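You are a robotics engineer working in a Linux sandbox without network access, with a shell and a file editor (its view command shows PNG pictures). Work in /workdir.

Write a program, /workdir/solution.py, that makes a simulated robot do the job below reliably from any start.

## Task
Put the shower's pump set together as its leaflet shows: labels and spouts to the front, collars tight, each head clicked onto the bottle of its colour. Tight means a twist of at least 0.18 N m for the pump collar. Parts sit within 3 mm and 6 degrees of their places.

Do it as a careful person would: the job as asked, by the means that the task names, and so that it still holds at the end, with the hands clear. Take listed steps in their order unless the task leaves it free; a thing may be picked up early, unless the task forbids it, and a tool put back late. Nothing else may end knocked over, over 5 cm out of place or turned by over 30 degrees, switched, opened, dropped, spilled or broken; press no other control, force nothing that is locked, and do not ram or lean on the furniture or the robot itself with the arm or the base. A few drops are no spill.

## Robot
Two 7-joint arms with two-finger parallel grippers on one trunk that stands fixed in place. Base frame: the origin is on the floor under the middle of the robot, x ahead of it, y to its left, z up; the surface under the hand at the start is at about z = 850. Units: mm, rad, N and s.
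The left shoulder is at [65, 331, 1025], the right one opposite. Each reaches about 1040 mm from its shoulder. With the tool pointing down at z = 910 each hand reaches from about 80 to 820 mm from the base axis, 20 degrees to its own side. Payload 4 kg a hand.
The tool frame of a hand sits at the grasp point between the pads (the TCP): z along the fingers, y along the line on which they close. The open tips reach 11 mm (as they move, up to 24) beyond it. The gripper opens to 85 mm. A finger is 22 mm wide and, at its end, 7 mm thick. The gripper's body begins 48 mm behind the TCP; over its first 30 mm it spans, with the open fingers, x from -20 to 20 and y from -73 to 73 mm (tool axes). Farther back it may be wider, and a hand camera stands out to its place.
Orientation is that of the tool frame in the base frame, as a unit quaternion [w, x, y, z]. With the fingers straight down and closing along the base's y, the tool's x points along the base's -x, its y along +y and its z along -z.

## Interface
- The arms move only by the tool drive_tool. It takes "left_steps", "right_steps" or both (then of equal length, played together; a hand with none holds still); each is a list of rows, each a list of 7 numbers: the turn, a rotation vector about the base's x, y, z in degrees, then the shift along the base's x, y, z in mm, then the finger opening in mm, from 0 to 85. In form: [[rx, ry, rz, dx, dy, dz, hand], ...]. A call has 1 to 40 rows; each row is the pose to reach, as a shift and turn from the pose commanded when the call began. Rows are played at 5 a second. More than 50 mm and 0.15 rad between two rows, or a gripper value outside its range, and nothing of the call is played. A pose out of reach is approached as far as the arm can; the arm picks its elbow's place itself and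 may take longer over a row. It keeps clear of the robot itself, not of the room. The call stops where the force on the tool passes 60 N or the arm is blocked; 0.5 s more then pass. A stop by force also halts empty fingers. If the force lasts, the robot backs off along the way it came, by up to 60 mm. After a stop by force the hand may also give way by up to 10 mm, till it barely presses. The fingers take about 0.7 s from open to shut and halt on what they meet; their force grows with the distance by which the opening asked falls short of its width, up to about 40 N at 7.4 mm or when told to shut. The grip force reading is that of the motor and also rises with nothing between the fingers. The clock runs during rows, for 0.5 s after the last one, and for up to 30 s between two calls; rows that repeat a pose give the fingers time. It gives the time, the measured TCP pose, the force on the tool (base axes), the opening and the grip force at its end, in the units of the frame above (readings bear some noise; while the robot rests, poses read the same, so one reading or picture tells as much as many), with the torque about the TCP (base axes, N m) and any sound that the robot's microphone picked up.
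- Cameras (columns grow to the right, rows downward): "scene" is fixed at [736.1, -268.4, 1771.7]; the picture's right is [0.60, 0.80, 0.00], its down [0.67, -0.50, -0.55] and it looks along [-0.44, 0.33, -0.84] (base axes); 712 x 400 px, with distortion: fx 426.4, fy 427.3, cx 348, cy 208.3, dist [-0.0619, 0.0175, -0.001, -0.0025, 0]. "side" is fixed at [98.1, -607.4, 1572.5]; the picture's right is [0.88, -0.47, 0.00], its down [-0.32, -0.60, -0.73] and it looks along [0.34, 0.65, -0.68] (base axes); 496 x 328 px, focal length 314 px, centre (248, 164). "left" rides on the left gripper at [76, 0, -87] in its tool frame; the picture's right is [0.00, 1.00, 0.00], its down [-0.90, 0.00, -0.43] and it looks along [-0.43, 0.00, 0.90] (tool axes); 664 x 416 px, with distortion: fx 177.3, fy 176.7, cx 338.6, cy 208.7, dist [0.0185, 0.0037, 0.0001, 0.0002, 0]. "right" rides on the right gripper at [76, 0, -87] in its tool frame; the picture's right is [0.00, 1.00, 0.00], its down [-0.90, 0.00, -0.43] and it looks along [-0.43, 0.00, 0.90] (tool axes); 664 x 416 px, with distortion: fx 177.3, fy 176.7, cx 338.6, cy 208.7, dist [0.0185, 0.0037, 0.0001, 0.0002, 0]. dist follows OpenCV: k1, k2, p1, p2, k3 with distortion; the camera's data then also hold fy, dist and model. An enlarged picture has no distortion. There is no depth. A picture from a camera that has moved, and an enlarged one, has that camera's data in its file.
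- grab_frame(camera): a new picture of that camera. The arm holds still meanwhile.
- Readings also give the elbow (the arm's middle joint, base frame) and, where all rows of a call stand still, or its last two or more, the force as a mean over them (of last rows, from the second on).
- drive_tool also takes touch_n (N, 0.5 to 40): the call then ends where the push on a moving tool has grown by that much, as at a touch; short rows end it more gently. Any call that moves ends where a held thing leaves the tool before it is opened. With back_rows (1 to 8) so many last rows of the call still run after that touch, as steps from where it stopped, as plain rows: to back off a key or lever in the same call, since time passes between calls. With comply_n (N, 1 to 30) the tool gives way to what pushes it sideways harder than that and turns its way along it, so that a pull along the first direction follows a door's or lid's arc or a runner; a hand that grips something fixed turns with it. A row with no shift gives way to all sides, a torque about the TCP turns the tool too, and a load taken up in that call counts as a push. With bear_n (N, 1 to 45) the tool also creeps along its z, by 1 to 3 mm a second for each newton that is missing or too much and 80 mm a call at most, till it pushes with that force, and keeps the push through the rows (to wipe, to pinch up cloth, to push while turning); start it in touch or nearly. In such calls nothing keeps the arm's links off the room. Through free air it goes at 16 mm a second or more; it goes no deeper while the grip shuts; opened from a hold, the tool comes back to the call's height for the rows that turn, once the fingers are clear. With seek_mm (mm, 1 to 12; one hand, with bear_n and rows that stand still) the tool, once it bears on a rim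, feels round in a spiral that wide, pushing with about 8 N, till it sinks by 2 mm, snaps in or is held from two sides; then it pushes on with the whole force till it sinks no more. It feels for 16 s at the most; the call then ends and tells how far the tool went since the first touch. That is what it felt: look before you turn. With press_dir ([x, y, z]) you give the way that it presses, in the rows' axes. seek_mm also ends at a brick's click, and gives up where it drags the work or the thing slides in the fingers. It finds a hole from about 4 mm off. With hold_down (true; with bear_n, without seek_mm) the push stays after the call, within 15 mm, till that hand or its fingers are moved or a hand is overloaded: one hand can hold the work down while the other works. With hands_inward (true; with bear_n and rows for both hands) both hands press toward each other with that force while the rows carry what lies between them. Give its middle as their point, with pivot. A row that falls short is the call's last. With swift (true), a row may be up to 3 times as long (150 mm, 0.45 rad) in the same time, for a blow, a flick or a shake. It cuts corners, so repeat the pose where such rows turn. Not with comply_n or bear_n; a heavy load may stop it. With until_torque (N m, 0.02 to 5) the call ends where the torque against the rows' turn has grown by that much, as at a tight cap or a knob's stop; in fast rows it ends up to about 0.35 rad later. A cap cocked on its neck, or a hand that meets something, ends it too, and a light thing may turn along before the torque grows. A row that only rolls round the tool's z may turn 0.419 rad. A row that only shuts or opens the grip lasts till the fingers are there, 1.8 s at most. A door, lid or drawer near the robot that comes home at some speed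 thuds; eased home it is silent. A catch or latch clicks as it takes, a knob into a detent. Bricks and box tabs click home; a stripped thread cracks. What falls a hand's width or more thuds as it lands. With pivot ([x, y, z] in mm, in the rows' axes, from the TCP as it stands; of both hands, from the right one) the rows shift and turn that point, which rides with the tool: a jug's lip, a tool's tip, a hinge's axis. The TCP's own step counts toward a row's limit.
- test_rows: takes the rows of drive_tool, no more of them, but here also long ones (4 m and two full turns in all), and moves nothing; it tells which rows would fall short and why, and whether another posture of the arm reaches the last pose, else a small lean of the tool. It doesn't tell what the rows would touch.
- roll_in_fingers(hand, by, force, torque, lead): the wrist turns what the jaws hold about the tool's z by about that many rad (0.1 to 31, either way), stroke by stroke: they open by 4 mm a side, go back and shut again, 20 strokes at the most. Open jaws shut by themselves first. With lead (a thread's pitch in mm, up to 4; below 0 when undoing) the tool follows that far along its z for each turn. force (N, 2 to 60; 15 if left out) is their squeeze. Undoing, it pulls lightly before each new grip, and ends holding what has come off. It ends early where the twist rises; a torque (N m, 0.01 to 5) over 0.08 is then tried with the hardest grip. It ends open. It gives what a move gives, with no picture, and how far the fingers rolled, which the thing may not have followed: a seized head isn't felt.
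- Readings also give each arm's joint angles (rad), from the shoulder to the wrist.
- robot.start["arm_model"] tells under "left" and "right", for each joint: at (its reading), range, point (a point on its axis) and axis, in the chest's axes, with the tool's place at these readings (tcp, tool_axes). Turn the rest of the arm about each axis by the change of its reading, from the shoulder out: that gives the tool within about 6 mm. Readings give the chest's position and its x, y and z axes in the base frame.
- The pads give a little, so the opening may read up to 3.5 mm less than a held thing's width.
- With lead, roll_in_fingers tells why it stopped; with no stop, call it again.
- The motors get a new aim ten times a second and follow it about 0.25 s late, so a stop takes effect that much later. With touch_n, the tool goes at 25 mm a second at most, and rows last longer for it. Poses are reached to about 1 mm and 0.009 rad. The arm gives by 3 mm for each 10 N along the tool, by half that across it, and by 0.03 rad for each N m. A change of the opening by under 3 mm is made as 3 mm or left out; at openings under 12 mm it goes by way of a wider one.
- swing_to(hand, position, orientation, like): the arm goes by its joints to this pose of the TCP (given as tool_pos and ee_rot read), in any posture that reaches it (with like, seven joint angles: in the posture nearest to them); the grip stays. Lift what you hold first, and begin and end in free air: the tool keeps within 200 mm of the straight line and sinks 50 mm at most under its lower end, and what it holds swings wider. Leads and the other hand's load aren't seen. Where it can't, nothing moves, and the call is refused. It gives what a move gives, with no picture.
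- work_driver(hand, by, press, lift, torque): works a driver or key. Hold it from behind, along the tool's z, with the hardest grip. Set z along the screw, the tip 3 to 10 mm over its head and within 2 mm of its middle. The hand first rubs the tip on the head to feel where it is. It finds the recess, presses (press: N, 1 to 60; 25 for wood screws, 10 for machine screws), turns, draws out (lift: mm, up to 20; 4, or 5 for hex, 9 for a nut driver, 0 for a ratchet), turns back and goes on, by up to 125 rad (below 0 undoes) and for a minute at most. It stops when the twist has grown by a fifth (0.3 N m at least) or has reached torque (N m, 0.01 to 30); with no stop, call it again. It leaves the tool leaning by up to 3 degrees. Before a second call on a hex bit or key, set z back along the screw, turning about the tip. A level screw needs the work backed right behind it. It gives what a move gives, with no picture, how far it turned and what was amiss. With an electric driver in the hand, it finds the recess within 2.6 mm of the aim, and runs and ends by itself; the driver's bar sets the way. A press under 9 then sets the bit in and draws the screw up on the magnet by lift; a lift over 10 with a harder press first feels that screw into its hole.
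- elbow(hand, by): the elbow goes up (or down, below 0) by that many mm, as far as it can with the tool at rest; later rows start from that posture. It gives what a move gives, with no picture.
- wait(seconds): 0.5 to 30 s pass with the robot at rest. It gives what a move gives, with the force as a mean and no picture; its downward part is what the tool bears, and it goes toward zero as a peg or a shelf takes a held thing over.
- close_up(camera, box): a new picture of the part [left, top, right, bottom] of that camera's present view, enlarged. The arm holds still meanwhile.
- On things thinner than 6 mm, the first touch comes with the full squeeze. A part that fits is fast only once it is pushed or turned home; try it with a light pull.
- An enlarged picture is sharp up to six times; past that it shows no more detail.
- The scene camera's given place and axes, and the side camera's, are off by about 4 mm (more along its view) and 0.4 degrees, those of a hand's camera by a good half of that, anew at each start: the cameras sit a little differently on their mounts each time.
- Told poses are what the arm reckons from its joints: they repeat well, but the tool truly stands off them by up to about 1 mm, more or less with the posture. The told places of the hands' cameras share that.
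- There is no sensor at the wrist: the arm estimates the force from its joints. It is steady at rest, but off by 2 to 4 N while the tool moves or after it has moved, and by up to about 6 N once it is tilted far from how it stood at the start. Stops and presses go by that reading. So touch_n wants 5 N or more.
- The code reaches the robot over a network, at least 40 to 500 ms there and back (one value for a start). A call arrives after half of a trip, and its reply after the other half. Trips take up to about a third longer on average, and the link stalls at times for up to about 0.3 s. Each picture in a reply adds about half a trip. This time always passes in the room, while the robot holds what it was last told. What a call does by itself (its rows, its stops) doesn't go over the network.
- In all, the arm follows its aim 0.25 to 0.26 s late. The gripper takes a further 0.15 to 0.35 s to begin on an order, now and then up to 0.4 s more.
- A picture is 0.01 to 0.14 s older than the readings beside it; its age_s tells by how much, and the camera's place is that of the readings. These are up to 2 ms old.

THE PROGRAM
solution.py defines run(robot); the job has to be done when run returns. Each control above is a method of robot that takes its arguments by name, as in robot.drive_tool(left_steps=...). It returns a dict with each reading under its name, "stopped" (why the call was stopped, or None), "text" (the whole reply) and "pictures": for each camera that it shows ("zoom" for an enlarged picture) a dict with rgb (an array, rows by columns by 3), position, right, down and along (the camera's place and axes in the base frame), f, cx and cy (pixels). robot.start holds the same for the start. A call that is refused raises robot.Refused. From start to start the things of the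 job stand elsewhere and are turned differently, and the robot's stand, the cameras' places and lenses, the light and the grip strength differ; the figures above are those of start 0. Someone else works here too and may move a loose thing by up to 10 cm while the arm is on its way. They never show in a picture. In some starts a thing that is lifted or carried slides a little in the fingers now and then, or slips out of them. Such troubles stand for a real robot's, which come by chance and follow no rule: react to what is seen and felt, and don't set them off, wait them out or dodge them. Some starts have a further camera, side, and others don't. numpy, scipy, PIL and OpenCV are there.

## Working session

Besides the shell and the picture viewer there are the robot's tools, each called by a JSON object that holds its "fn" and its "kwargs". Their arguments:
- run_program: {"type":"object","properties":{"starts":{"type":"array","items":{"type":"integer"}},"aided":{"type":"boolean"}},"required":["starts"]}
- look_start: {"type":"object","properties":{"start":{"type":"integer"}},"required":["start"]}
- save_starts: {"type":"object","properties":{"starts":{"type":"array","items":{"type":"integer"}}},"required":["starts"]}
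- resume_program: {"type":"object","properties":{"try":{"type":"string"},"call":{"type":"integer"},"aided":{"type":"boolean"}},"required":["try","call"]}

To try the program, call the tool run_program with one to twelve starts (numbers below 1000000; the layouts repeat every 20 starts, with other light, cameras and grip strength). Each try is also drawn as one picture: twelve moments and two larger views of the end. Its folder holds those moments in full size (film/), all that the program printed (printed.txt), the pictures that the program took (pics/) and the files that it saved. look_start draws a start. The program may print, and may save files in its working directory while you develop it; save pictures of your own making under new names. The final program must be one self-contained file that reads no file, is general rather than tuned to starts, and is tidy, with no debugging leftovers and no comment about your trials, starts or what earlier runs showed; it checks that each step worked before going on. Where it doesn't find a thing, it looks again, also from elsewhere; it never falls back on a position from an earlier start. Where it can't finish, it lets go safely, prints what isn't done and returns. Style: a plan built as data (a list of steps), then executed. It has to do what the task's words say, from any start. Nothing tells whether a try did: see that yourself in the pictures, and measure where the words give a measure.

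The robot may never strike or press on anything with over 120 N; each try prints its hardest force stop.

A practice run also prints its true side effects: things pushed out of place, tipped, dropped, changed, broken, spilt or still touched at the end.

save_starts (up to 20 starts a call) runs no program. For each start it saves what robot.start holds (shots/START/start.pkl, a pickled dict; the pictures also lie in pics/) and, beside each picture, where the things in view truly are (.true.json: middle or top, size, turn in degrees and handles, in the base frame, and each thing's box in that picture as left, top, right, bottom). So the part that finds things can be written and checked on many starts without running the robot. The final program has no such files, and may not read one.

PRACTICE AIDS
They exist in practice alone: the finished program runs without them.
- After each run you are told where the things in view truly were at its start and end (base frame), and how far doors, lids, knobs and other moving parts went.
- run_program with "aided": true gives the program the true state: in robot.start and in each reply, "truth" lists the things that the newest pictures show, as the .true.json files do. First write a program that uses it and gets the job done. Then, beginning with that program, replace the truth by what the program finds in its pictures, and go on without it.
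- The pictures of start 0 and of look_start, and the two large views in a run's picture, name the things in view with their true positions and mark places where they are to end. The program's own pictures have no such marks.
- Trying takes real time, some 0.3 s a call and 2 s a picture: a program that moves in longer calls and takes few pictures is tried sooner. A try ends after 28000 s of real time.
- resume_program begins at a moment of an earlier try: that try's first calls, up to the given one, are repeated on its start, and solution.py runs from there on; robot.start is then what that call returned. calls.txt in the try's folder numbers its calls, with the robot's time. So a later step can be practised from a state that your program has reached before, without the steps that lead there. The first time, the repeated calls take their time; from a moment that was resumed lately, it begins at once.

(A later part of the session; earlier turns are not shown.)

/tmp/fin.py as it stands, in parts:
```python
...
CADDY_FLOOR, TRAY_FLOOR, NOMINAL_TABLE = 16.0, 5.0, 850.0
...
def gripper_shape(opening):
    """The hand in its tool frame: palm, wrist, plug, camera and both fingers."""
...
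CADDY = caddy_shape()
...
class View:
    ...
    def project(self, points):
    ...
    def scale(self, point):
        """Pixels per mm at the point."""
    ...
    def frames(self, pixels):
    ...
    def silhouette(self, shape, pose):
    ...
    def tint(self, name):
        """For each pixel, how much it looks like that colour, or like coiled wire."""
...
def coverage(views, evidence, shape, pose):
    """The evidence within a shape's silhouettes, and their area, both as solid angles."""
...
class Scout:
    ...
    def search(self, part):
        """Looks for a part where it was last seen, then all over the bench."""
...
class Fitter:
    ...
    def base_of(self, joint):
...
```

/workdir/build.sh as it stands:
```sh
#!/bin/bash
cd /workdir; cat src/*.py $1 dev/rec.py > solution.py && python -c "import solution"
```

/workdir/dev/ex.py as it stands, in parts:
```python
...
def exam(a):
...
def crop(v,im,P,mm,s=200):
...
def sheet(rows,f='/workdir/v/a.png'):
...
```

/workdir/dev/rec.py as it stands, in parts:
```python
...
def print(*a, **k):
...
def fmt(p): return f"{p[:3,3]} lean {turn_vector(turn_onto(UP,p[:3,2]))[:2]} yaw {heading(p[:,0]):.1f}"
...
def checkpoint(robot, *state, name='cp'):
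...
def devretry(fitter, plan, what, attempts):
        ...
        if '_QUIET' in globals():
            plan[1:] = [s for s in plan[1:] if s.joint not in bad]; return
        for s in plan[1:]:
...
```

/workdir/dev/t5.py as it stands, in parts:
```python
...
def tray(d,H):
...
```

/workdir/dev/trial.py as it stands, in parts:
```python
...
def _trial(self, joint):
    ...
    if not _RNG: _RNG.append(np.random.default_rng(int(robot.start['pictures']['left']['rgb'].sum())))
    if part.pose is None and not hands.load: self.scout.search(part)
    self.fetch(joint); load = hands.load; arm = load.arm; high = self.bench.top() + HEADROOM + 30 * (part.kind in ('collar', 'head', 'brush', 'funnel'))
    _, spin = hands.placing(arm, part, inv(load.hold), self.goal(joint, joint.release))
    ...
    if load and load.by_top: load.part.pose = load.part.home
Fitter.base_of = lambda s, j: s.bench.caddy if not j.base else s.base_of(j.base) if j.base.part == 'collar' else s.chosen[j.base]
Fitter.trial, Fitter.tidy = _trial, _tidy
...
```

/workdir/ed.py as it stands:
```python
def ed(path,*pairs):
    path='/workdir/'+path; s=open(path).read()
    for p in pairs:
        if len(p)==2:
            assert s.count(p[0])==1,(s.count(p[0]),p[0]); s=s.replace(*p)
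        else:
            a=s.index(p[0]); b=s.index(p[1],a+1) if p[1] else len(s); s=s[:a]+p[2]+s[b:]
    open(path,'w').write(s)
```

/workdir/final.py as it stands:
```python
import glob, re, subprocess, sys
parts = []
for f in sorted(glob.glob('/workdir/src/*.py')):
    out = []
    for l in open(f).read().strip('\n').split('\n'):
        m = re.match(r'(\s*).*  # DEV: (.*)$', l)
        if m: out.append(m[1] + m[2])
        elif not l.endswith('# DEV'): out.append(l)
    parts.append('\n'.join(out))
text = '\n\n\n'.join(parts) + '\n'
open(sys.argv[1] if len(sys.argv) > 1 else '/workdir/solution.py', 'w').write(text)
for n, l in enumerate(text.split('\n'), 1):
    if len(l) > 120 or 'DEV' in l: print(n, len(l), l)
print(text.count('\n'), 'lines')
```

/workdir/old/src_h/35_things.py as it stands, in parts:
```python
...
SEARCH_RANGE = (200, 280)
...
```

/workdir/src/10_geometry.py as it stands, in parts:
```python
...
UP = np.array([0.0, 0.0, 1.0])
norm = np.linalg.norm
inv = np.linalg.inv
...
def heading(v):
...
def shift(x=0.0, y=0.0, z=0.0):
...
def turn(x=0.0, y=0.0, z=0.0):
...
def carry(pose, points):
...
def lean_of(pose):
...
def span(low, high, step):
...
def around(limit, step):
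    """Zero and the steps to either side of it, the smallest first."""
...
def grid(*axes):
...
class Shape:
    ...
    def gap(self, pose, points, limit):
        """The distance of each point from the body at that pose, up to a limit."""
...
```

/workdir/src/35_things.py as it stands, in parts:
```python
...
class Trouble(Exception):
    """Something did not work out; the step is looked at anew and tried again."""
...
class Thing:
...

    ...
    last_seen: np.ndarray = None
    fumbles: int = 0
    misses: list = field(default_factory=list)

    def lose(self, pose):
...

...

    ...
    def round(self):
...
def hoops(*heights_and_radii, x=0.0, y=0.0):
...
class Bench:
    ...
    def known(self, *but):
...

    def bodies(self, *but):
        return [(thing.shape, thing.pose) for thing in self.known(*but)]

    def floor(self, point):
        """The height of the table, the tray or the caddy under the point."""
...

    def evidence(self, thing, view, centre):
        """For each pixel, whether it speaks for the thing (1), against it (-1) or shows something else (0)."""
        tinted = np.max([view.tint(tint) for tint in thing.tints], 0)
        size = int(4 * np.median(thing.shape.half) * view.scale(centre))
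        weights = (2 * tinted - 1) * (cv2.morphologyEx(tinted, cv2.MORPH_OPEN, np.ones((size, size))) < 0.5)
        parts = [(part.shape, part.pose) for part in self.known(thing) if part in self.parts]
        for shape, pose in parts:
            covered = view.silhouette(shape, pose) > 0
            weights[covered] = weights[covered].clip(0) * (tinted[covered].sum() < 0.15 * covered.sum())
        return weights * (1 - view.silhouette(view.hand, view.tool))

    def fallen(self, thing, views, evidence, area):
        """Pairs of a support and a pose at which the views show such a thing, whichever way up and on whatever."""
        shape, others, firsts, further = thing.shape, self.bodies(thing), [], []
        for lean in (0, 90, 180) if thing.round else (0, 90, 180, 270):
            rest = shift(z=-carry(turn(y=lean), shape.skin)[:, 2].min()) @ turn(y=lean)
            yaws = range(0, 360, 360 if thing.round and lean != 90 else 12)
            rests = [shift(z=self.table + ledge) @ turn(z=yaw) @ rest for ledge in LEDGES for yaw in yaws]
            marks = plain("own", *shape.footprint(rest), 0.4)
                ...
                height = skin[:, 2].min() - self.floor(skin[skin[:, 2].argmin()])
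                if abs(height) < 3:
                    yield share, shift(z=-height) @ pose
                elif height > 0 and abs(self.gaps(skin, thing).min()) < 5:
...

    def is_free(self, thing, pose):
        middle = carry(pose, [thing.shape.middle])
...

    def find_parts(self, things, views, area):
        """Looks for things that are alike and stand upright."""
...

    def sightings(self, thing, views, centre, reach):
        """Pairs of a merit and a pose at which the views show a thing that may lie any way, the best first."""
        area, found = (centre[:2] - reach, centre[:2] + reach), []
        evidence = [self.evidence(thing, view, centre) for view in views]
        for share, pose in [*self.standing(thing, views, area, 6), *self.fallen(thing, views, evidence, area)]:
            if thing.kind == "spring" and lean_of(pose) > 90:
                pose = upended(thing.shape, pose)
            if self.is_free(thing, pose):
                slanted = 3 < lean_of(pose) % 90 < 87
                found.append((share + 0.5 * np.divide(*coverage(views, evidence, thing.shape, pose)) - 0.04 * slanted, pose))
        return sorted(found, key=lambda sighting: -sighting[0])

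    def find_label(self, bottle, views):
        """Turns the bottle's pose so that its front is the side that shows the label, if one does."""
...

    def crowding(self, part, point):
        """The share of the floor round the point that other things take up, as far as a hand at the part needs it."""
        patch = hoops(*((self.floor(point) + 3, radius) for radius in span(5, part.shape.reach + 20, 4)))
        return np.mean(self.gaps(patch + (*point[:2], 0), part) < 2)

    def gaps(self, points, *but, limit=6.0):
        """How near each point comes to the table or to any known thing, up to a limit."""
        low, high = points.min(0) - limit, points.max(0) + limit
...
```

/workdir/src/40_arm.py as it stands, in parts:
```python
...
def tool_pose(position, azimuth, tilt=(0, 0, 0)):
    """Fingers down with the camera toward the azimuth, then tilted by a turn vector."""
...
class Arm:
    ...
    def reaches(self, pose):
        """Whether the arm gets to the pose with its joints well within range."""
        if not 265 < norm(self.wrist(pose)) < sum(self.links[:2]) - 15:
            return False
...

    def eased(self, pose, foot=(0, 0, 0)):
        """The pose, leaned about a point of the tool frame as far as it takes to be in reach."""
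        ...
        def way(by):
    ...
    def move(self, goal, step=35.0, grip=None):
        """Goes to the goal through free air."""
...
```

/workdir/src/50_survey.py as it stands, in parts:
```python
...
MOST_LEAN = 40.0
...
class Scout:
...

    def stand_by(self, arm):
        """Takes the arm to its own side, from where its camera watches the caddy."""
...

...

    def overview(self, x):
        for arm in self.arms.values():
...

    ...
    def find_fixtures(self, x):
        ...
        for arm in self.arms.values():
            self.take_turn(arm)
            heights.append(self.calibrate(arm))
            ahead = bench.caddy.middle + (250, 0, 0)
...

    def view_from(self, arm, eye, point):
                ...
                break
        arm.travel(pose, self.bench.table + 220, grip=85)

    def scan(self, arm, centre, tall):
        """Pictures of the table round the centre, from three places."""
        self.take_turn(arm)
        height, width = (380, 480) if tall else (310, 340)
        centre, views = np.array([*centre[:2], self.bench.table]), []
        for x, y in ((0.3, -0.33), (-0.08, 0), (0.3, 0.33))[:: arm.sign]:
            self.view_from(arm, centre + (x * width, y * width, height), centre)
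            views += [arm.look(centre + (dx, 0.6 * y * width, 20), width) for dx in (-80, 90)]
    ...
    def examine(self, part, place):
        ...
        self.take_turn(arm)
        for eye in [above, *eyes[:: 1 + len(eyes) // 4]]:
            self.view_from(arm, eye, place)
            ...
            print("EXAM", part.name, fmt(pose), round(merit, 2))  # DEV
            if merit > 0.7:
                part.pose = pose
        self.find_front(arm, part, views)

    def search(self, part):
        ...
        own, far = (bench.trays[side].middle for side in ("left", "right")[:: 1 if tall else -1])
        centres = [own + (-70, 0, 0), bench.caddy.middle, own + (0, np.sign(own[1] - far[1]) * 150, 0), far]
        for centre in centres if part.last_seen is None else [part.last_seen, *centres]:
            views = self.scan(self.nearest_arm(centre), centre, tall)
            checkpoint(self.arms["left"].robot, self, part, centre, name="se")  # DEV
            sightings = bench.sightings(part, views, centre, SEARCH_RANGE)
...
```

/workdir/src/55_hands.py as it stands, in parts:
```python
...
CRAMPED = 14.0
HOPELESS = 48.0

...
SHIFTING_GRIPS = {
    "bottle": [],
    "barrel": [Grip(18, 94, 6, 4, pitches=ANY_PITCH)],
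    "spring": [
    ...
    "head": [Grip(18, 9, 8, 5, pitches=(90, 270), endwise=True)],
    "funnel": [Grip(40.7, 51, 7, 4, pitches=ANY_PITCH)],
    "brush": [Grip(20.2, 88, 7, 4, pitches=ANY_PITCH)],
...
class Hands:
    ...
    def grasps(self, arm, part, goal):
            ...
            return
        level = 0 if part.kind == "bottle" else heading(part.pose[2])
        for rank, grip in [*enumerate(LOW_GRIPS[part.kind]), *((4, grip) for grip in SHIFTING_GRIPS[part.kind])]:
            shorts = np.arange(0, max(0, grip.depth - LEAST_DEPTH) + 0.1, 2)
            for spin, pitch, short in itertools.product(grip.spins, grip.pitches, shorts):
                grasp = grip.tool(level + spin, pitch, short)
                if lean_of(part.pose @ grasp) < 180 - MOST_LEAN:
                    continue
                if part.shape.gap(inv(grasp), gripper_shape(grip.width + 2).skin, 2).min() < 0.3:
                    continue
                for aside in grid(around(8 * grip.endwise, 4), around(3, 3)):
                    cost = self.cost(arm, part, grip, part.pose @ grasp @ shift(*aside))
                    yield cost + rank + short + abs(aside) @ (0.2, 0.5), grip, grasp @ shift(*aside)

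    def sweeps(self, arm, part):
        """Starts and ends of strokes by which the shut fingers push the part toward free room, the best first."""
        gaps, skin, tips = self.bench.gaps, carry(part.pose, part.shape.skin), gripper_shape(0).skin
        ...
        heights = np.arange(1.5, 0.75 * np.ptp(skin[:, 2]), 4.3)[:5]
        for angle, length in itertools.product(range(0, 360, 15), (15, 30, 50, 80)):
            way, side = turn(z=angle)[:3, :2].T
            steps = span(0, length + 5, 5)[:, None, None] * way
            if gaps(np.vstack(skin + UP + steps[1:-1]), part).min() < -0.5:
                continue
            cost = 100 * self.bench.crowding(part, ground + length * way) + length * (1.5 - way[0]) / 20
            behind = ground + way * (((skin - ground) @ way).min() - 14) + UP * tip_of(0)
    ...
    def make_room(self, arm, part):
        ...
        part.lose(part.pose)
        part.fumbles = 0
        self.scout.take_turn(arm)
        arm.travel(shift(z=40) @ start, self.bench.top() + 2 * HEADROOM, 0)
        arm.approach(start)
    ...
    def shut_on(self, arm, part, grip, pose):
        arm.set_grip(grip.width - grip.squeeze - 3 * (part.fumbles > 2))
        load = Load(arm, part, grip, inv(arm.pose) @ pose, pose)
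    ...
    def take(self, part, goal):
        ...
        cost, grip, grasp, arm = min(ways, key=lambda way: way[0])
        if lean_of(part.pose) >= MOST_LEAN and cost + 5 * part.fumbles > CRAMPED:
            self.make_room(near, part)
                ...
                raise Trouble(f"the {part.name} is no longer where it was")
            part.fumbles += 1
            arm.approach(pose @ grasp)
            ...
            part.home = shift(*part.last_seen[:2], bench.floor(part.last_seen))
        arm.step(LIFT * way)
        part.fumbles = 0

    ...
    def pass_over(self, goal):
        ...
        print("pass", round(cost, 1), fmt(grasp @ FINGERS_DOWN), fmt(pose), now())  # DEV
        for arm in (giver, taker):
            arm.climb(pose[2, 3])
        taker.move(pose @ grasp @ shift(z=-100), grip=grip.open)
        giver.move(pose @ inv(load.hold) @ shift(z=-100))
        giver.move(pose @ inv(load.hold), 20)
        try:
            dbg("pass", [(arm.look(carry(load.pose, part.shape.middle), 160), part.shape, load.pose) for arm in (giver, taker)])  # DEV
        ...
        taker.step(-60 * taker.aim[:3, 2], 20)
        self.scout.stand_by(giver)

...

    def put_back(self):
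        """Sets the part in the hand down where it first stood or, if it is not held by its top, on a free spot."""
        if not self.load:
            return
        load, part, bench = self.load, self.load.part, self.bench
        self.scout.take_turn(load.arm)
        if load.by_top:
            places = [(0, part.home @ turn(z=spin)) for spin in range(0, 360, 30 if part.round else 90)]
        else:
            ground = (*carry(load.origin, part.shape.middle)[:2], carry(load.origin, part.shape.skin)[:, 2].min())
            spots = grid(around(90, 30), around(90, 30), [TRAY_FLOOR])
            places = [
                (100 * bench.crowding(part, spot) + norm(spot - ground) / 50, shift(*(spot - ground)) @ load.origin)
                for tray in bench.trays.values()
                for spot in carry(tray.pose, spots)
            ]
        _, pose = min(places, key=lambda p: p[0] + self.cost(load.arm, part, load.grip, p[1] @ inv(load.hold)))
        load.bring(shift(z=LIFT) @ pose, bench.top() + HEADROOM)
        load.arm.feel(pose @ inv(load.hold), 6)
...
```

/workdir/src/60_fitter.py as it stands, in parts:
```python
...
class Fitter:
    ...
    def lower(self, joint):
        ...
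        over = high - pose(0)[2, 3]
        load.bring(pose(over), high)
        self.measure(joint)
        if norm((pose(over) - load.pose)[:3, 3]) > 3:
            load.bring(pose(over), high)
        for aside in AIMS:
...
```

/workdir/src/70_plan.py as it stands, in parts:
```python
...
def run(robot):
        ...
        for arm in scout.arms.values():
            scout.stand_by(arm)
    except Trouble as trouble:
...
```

View /workdir/v/a.png

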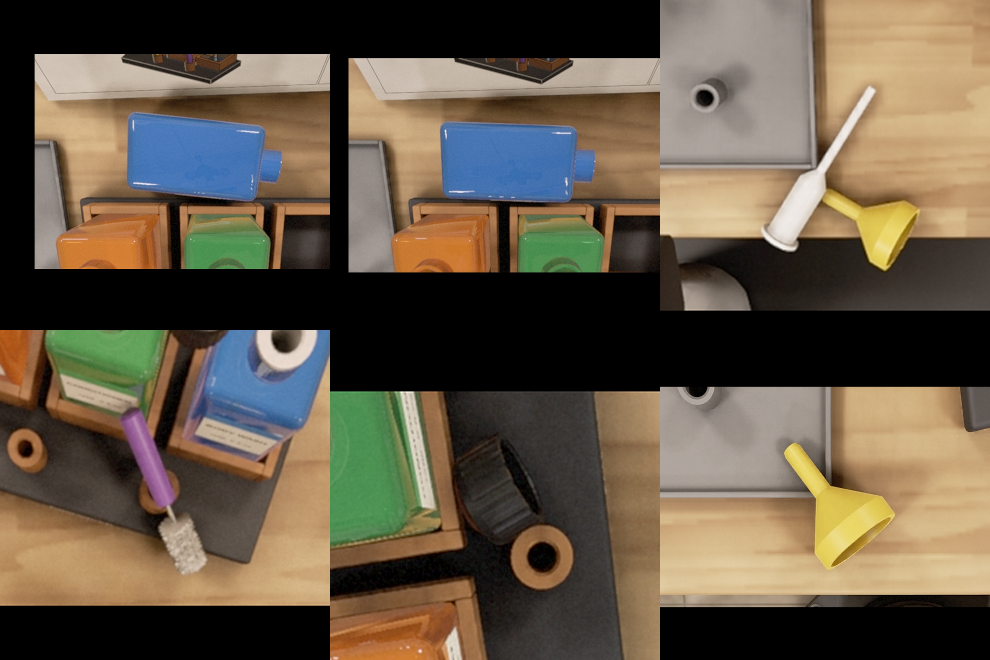

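```bash
cd /workdir && python - <<'E'
from ed import ed
ed('src/40_arm.py',
('''        """Whether the arm gets to the pose with its joints well within range."""
        if not 265 <''','''        """Whether the arm gets to the pose clear of the trunk, and with its joints well within range."""
        if pose[0, 3] < 140 or not 265 <'''))
ed('src/50_survey.py',
("    def stand_by(self","    def overview(",'''    def take_turn(self, arm, *places):
        """Takes the other arm to its own side, clear of this one and of the places, to watch the caddy."""
        other, (x, y) = self.other(arm), self.bench.caddy.pose[:2, 3]
        out = max(other.sign * y + 320, *(other.sign * place[1] + 240 for place in (arm.aim[:3, 3], *places)))
        post = other.eased(tool_pose((x - 50, other.sign * out, self.bench.table + 230), 0, (arm.sign * 40, 0, 0)))
        if norm(other.aim - post) > 20:
            other.travel(post, self.bench.table + 230)

'''),
('''        arm.travel(pose, self.bench.table + 220, grip=85)

    def scan(self, arm, centre, tall):
        """Pictures of the table round the centre, from three places."""
        self.take_turn(arm)
''','''        self.take_turn(arm, pose[:3, 3])
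        with contextlib.suppress(Trouble):
            arm.travel(pose, self.bench.table + 220, grip=85)

    def scan(self, arm, centre, tall, beyond=1):
        """Pictures of the table round the centre from three places, two of them beyond it (1) or before it (-1)."""
'''),
("centre + (x * width,","centre + (beyond * x * width,"),
('''        self.take_turn(arm)
        for eye in [above''','''        for eye in [above'''),
("        centres = [own","            checkpoint(self.arms",'''        likely = [centre for centre in (part.last_seen, bench.caddy.middle) if centre is not None]
        scans = list(itertools.product(likely, (1, -1)))
        scans.insert(len(likely) - 1, (own + (-70, 0, 0), 1))
        for centre, beyond in [*scans, (own + (0, np.sign(own[1] - far[1]) * 150, 0), 1), (far, 1)]:
            views = self.scan(self.nearest_arm(centre), centre, tall, beyond)
'''),
('''            if merit > 0.7:
                part.pose = pose
''','''            if merit > 0.7:
                bench.note_found(part, pose)
'''))
ed('src/70_plan.py',("scout.stand_by(arm)","scout.take_turn(arm)"))
ed('src/60_fitter.py',('''        load.bring(pose(over), high)
        self.measure(joint)
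''','''        load.bring(pose(over), high)
        self.scout.take_turn(arm)
        self.measure(joint)
'''))
ed('src/35_things.py',
("    fumbles: int = 0\n","    fumbles: list = field(default_factory=list)\n"),
("    def evidence(self","    def fallen(",'''    def evidence(self, thing, view, centre):
        """For each pixel, whether it speaks for the thing (1), against it (-1) or shows something else (0)."""

        def disc(width):
            return cv2.getStructuringElement(cv2.MORPH_ELLIPSE, 2 * [int(width * view.scale(centre)) | 1])

        tinted = np.max([view.tint(tint) for tint in thing.tints], 0)
        if thing.kind == "spring":
            tinted = cv2.morphologyEx(tinted, cv2.MORPH_CLOSE, disc(9))
        wide = cv2.morphologyEx(tinted, cv2.MORPH_OPEN, np.ones_like(disc(4 * np.median(thing.shape.half))))
        weights = (2 * tinted - 1) * (wide < 0.5)
        for other in self.known(thing, self.caddy, *self.trays.values()):
            covered = view.silhouette(other.shape, other.pose) > 0
            alike = other is self.leaflet or tinted[covered].sum() > 0.4 * covered.sum()
            weights[covered] = 0 if alike else weights[covered].clip(0)
        return weights * (1 - view.silhouette(view.hand, view.tool))

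'''),
('''                if abs(height) < 3:
''','''                share -= 0.04 * (spread == free)
                if abs(height) < 3:
'''),
("    def is_free(self","    def find_parts(",'''    def is_free(self, thing, pose, *but):
        middle = carry(pose, [thing.shape.middle])
        return all(other.shape.gap(other.pose, middle, 5)[0] > 3 for other in self.known(thing, *but) if other in self.parts)

'''),
("            if self.is_free(thing, pose):\n                slanted","        return sorted(found, key=lambda sighting: -sighting[0])\n\n    def find_label",'''            if self.is_free(thing, pose, *loose):
                sunk = max(0, -2 - self.gaps(carry(pose, thing.shape.skin), thing, *loose).min())
                found.append((share + 0.5 * np.divide(*coverage(views, evidence, thing.shape, pose)) - sunk / 20, pose))
'''),
('''        evidence = [self.evidence(thing, view, centre) for view in views]
''','''        evidence = [self.evidence(thing, view, centre) for view in views]
        loose = [part for part in self.untouched() if not part.tints & thing.tints]
'''),
("    def find_label(",'''    def note_found(self, thing, pose):
        """Takes the pose as the thing's; a part that stood in that place has been knocked away."""
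        for part in self.untouched():
            if part.shape.gap(part.pose, carry(pose, thing.shape.skin), 3).min() < -2:
                part.lose(part.pose)
        thing.pose = pose

    def find_label('''),
("    def bodies(self",'''    def untouched(self):
        return [part for part in self.parts if part.pose is not None and part.pose is part.home]

    def bodies(self'''))
ed('src/55_hands.py',
('''    "bottle": [],
''','''    "bottle": [Grip(24.3, 110, 6, 6, pitches=(90, 270))],
'''),
("        level = 0 if part.kind","    def sweeps",'''        level = 0 if part.kind == "bottle" else heading(part.pose[2])
        plumb = (lean_of(part.pose) + 7.5) % 15 - 7.5
        for rank, grip in [*enumerate(LOW_GRIPS[part.kind]), *((CRAMPED, grip) for grip in SHIFTING_GRIPS[part.kind])]:
            shorts = np.arange(0, max(0, grip.depth - LEAST_DEPTH) + 0.1, 2)
            for spin, pitch, short in itertools.product(grip.spins, grip.pitches, shorts):
                grasp = grip.tool(level + spin, pitch - plumb * np.cos(np.radians(spin)) * (not grip.endwise), short)
                if lean_of(part.pose @ grasp) < 180 - MOST_LEAN:
                    continue
                if part.shape.gap(inv(grasp), gripper_shape(grip.width + 2).skin, 2).min() < 0.3:
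                    continue
                for aside in grid(around(8 * grip.endwise, 4), around(3, 3)):
                    cost = self.cost(arm, part, grip, part.pose @ grasp @ shift(*aside)) + abs(aside) @ (0.2, 0.5)
                    yield cost + rank + short + 8 * part.fumbles.count(grip), grip, grasp @ shift(*aside)

'''),
("HOPELESS = 48.0","HOPELESS = 56.0"),
("(15, 30, 50, 80)):","(15, 30, 50, 80, 130, 190)):"),
('''            if gaps(np.vstack(skin + UP + steps[1:-1]), part).min() < -0.5:
''','''            if way[0] < -0.1 and ground[0] + length * way[0] < self.bench.trays["left"].middle[0] - 65:
                continue
            if gaps(np.vstack(skin + UP + steps[1:-1]), part).min() < -0.5:
'''),
("length * (1.5 - way[0]) / 20","length * (1.5 - way[0]) / 40"),
("        part.fumbles = 0\n        self.scout.take_turn(arm)","        part.fumbles.clear()\n        self.scout.take_turn(arm, start[:3, 3], end[:3, 3])"),
("3 * (part.fumbles > 2)","3 * (len(part.fumbles) > 2)"),
("cost + 5 * part.fumbles > CRAMPED","cost + 2 * len(part.fumbles) > 2 * CRAMPED"),
("            scout.take_turn(arm)\n","            scout.take_turn(arm, part.middle)\n"),
("part.fumbles += 1","part.fumbles.append(grip)"),
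("        arm.step(LIFT * way)\n        part.fumbles = 0","        arm.step(LIFT * way)\n        part.fumbles.clear()"),
("        taker.move(pose @ grasp @ shift(z=-100), grip=grip.open)\n        giver.move(pose @ inv(load.hold) @ shift(z=-100))\n","        giver.move(pose @ inv(load.hold) @ shift(z=-100))\n        taker.move(pose @ grasp @ shift(z=-100), grip=grip.open)\n"),
("        for arm in (giver, taker):\n            arm.climb(pose[2, 3])","        self.scout.take_turn(giver, pose[:3, 3])\n        for arm in (giver, taker):\n            arm.climb(pose[2, 3])"),
("self.scout.stand_by(giver)","self.scout.take_turn(taker)"),
("    def put_back(self","        load.bring(shift(z=LIFT) @ pose",'''    def put_back(self):
        """Sets the part in the hand down, where it first stood if that can be done, or else on a free spot."""
        if not self.load:
            return
        load, part, bench = self.load, self.load.part, self.bench
        rest = part.home if load.by_top else load.origin
        ground = np.array([*carry(rest, part.shape.middle)[:2], carry(rest, part.shape.skin)[:, 2].min()])
        spots = [carry(tray.pose, grid(around(90, 30), around(90, 30), [TRAY_FLOOR])) for tray in bench.trays.values()]
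        places = [(10 + 100 * bench.crowding(part, spot) + norm(spot - ground) / 50, spot) for spot in np.vstack(spots)]
        spins = range(0, 360, 30 if part.round else 90) if load.by_top else [0]
        options = []
        for (cost, spot), spin in itertools.product(places + [(0, ground)] * load.by_top, spins):
            pose = shift(*(spot - ground)) @ rest @ turn(z=spin)
            options.append((cost + self.cost(load.arm, part, load.grip, pose @ inv(load.hold)), pose))
        _, pose = min(options, key=lambda option: option[0])
        self.scout.take_turn(load.arm, pose[:3, 3])
'''))
E
grep -n "stand_by" src/*.py dev/trial.py; cat > dev/g3.py <<'E'
from ex import *
import lib
lib.print=lambda *a:0
for a in sys.argv[1:]:
    sc,part,place,views=exam(a); B=sc.bench; part.fumbles=[]; m,pose=B.sightings(part,views,place,part.shape.reach+15)[0]; B.note_found(part,pose); H=Hands(sc)
    t=time.time(); W=list(H.grasps(sc.nearest_arm(place),part,B.caddy.pose@shift(z=150))); c,g,G=min(W,key=lambda w:w[0])
    print(a,part.name,round(m,2),'lean',round(lean_of(pose),1),len(W),f'{time.time()-t:.0f}s cost',round(c,1),g.width,g.height,g.depth,'hand lean',round(180-lean_of(pose@G),1),end=' ')
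    if c>28: t=time.time(); s,e=next(H.sweeps(sc.nearest_arm(place),part),(None,None)); print('sweep',s is not None and (e-s)[:2,3],f'{time.time()-t:.0f}s',end='')
    print(flush=True)
E
cd dev; (python g3.py 040_101:135 040_101:268 040_114:1972 040_114:2000 040_105:493 040_103:389 &  python g3.py 040_110:403 040_110:436 040_110:478 040_119:311 040_119:351 040_117:930; wait)
```

```text
040_110:403 spring 0.91 lean 90.0 834 2s cost 21.0 11.8 11 4.5 hand lean 0.0 
040_110:436 spring 0.9 lean 90.0 834 2s cost 16.6 11.8 -3.5 4.5 hand lean 0.0 
040_101:135 blue bottle 1.1 lean 90.0 330 1s cost 22.1 24.3 110 6 hand lean 15.0 
040_110:478 spring 0.89 lean 90.0 834 2s cost 19.5 11.8 11 4.5 hand lean 0.0 
040_119:311 spring 0.85 lean 88.5 834 1s cost 5.7 11.8 -3.5 4.5 hand lean 0.0 
040_101:268 blue bottle 1.12 lean 90.0 330 1s cost 43.7 51.7 45 8 hand lean 0.0 sweep [   0. -135.] 4s
040_119:351 spring 0.92 lean 90.0 834 1s cost 5.5 11.8 -3.5 4.5 hand lean 0.0 
040_117:930 piston 1.24 lean 48.0 342 1s cost 38.3 12.1 5 4.5 hand lean 11.1 sweep [-47.63 -27.5 ] 1s
040_114:1972 funnel 0.79 lean 77.8 108 0s cost 30.1 8.4 12 5 hand lean 15.0 sweep [20.  0.] 0s
040_114:2000 funnel 0.81 lean 78.4 108 0s cost 24.0 8.4 12 5 hand lean 14.7 
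040_105:493 spring 0.96 lean 0.0 1 0s cost 0.1 11.8 17 7 hand lean 0.0 
040_103:389 spring 0.99 lean 0.0 1 0s cost 3.7 11.8 17 7 hand lean 15.0 
```

```bash
cd /workdir && sed -i 's/"funnel": \[Grip(40.7, 51, 7, 4, pitches/"funnel": [Grip(41.2, 51, 7, 5, pitches/' src/55_hands.py && cd dev && cat > g5.py <<'E'
from ex import *
sc,part,place,views=exam('040_110:478'); B=sc.bench; part.fumbles=[]; m,pose=B.sightings(part,views,place,27)[0]; part.pose=pose; H=Hands(sc)
W=sorted([w for w in H.grasps(sc.arms['right'],part,np.eye(4)) if w[1].height<0],key=lambda w:w[0])
for c,g,G in W[:1]:
    P=carry(pose@G,gripper_shape(g.open).skin); print(c,fmt(pose),[(t.name,t.middle.round(),round(t.shape.gap(t.pose,P,6).min(),1)) for t in B.known(part) if t.shape.gap(t.pose,P,6).min()<6])
T=B.trays['right'].pose; S=carry(T,grid(span(-90,90,30),span(-90,90,30),[5])); print(np.int32([100*B.crowding(part,s) for s in S]).reshape(7,7), carry(inv(T),part.middle))
E
python g5.py
```

```text
33.15466221438856 [ 457.99 -290.46  861.42] lean [89.99  1.12] yaw -89.3 [('tray', array([ 399., -360.,  857.]), np.float64(1.6)), ('blue head', array([ 481., -272.,  865.]), np.float64(-0.1))]
[[ 4  1 20 19 21 27 24]
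 [ 7  2 15 16 18 22 23]
 [ 5  6 22 19 15 14 17]
 [ 2 12 36 36 31 19 32]
 [ 0  3 16 23 31 20 30]
 [ 0  3  3  1  6  0  7]
 [ 3 19 17 15 20 13 24]] [59.09 58.64 10.85]
```

```bash
cd /workdir && python - <<'E'
from ed import ed
ed('src/35_things.py',("    def crowding(self","    def gaps(self",'''    def crowding(self, part, point):
        """The share of the floor round the point that things other than the part take up; what is near counts most."""
        patch = hoops(*((0, radius) for radius in span(5, part.shape.reach + 50, 4)))
        taken = self.gaps(patch + (*point[:2], self.floor(point) + 3), part) < 2
        return np.average(taken, weights=norm(patch, axis=1) ** -1.5)

'''))
E
cat > dev/f2.py <<'E'
from ex import *
import lib
lib.print=lambda *a:0
for a in sys.argv[1:]:
    a,_,at=a.partition('@'); sc,part,centre,views=exam(a); t=time.time(); S=sc.bench.sightings(part,views,centre,SEARCH_RANGE); out=[]
    for m,p in S:
        c=carry(p,part.shape.middle)
        if all(norm(c-o[1])>20 for o in out): out.append((m,c,lean_of(p)))
    T=np.array(eval(at or '0,0,0'))
    print(a,part.kind,f'{time.time()-t:.0f}s',*[f"{'*'*int(norm(c-T)<20)}{m:.2f}@{c[0]:.0f},{c[1]:.0f},{c[2]:.0f}/{l:.0f}" for k,(m,c,l) in enumerate(out) if k<3 or norm(c-T)<20],flush=True)
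E
cd dev; python g5.py | tail -7; (python f2.py 040_117:400@456,50,856 040_105:1050@474,10,976 040_105:1780@404,18,898 040_119:655@313,37,884 040_107:215@228,205,858 040_114:1445@457,-43,907 & python f2.py 039_66:251@369,-222,860 039_66:262@369,-222,860 039_61:240@360,-60,856 039_47:250@250,-220,861 034_28:111@518,-92,894 040_119:1110@339,237,864; wait)
```

```text
[[ 5  5 25 20 40 13 53]
 [ 5  4  8 10 12 29 14]
 [ 7  8 13 11 22 10 29]
 [ 3  6 59 19 42 12 45]
 [ 2  3  9 10 37  9 37]
 [ 3  2  4  6  5  6  8]
 [ 5 22 17  8 32  7 48]] [59.09 58.64 10.85]
040_117:400 spring 9s 0.74@511,265,866/0 0.70@464,-186,866/0 0.41@476,-114,866/0
039_66:251 spring 13s *0.80@368,-221,860/0 0.14@359,-271,865/0 0.13@356,-382,865/0
039_66:262 spring 12s *0.92@368,-222,860/0 0.71@409,-278,865/0 -0.01@294,-227,865/0 *-0.30@383,-209,860/0
040_105:1050 collar 11s *0.69@473,10,975/131 0.61@448,122,922/59 0.52@457,161,877/0
040_105:1780 brush 11s 0.89@312,-280,862/91 0.32@492,86,919/180 0.25@325,-262,861/90
039_61:240 spring 12s 0.79@363,-236,867/0 *0.71@365,-72,857/90 0.63@223,-201,862/16
040_119:655 collar 13s 0.69@348,20,876/0 0.63@408,29,876/0 0.57@264,13,889/31
039_47:250 spring 19s *0.69@249,-221,861/86 0.29@71,1,861/0 0.27@265,-286,866/0
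040_107:215 barrel 16s *1.24@228,206,858/86 0.44@360,386,910/0 0.41@326,412,910/0
040_114:1445 collar 11s 0.69@261,-283,861/0 0.69@267,-242,861/180 0.62@264,223,861/0
034_28:111 bottle 71s *1.13@512,-81,896/125 0.85@502,-77,876/90 0.55@512,-80,917/91
040_119:1110 brush 17s 0.55@104,348,902/0 0.55@108,328,902/0 0.53@306,250,865/90
```

```bash
cd /workdir/dev && rm -f ../v/*.png; cat > g6.py <<'E'
from ex import *
rows=[]
for a,P in (('040_105:1780',(404,18,898)),('040_119:655',(313,37,884))):
    sc,part,place,views=exam(a); P=np.array(P,float); views=[v for v in views if v.frames(v.project(P))][:4]; mm=2.6*part.shape.reach+30
    rows.append([crop(v,np.uint8(255*(v.rgb/255)**.6),P,mm,170) for v in views]+[crop(v,np.uint8(127+127*sc.bench.evidence(part,v,place)),P,mm,170) for v in views])
sheet(rows)
E
python g6.py
```

```text
(no output)
```

View /workdir/v/a.png

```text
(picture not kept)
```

```bash
cd /workdir && python - <<'E'
from ed import ed
ed('src/35_things.py',('''        if thing.kind == "spring":
            tinted = cv2.morphologyEx(tinted, cv2.MORPH_CLOSE, disc(9))
''','''        if thing.kind == "collar" and (plate := tinted * view.silhouette(CADDY, self.caddy.pose) > 0).any():
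            light = cv2.blur(view.rgb.mean(2), (5, 5))[plate]
            tinted[plate] = light < 0.75 * np.percentile(light, 75)
        if thing.kind in ("spring", "brush"):
            tinted = cv2.morphologyEx(tinted, cv2.MORPH_CLOSE, disc(9))
'''),
('''                found.append((share + 0.5 * np.divide(*coverage(views, evidence, thing.shape, pose)) - sunk / 20, pose))
''','''                framed = sum(view.frames(view.project(skin)).mean() for view in views)
                merit = share + 0.5 * np.divide(*coverage(views, evidence, thing.shape, pose)) - sunk / 20
                found.append((merit * min(1.0, framed / 1.5), pose))
'''),
("                sunk = max(0, -2 - self.gaps(carry(pose, thing.shape.skin), thing","                skin = carry(pose, thing.shape.skin)\n                sunk = max(0, -2 - self.gaps(skin, thing"))
E
cd dev; (python f2.py 040_105:1050@474,10,976 040_105:1780@404,18,898 040_119:655@313,37,884 & python f2.py 040_114:1445@457,-43,907 039_79:380@298,-81,860 039_79:390@298,-81,860; wait); python - <<'E'
from ex import *
sc,part,place,views=exam('040_105:1780')
for v in views:
    c=v.project(np.array([372.,8,880]))
    if v.frames(c):
        x,y=np.int32(c); p=(v.rgb*v.camera.gains)[y-12:y+12,x-12:x+12]; h=cv2.cvtColor(cv2.GaussianBlur(p,(0,0),.6)/255,cv2.COLOR_RGB2HSV).reshape(-1,3); h=h[(h[:,1]<.3)&(h[:,2]>.3)]; print(len(h),np.percentile(h[:,1],(20,80)),np.percentile(h[:,2],(20,50,80)))
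E
```

```text
040_105:1050 collar 8s 0.33@292,100,908/91 0.22@286,95,866/90 0.17@272,31,861/0
040_114:1445 collar 8s 0.50@267,-242,861/180 0.46@261,-283,861/0 0.45@271,-67,866/90
040_105:1780 brush 11s 0.57@329,-291,874/76 0.48@312,-277,863/92 0.39@325,-259,864/94
039_79:380 collar 16s *0.95@299,-83,861/180 0.58@339,35,882/128 0.52@162,4,861/0
039_79:390 collar 8s *0.53@298,-81,861/0 0.39@91,-76,861/180 0.37@120,-69,861/0
040_119:655 collar 16s 0.71@344,28,876/180 0.56@162,-19,860/0 0.47@170,233,866/90
531 [0.03 0.11] [0.48 0.54 0.59]
493 [0.03 0.13] [0.44 0.53 0.6 ]
466 [0.02 0.07] [0.52 0.56 0.59]
460 [0.03 0.07] [0.43 0.46 0.49]
530 [0.05 0.13] [0.44 0.51 0.55]
471 [0.05 0.13] [0.41 0.47 0.54]
```

```bash
cd /workdir && python - <<'E'
from ed import ed
ed('src/35_things.py',('''        if thing.kind == "collar" and (plate''','''        if thing.kind in ("spring"''',''))
ed('dev/trial.py',("    if part.pose is None and not hands.load: self.scout.search(part)\n",'''    if len(robot.log) > 1350 or getattr(part, 'dropped', 0) and len(robot.log) - part.dropped > 200 and not hands.load or getattr(part, 'nf', 0): raise Trouble('FORCED END')
    if part.pose is None and not hands.load:
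        try: self.scout.search(part)
        except Trouble as t:
            part.nf = 'not found' in str(t); raise
'''),
("s.base_of(j.base) if j.base.part == 'collar' else s.chosen[j.base]","s.base_of(j.base) if s.chosen.get(j.base) not in s.seated else s.chosen[j.base]"))
ed('dev/rec.py',("if s.joint not in bad]; return","if s.joint not in bad and s.joint.base not in bad or s.joint.part.endswith('head') and s.joint not in bad]; return"))
E
./build.sh dev/trial.py; python final.py /tmp/fin.py
```

```text
943 125         return all(other.shape.gap(other.pose, middle, 5)[0] > 3 for other in self.known(thing, *but) if other in self.parts)
2141 lines
```

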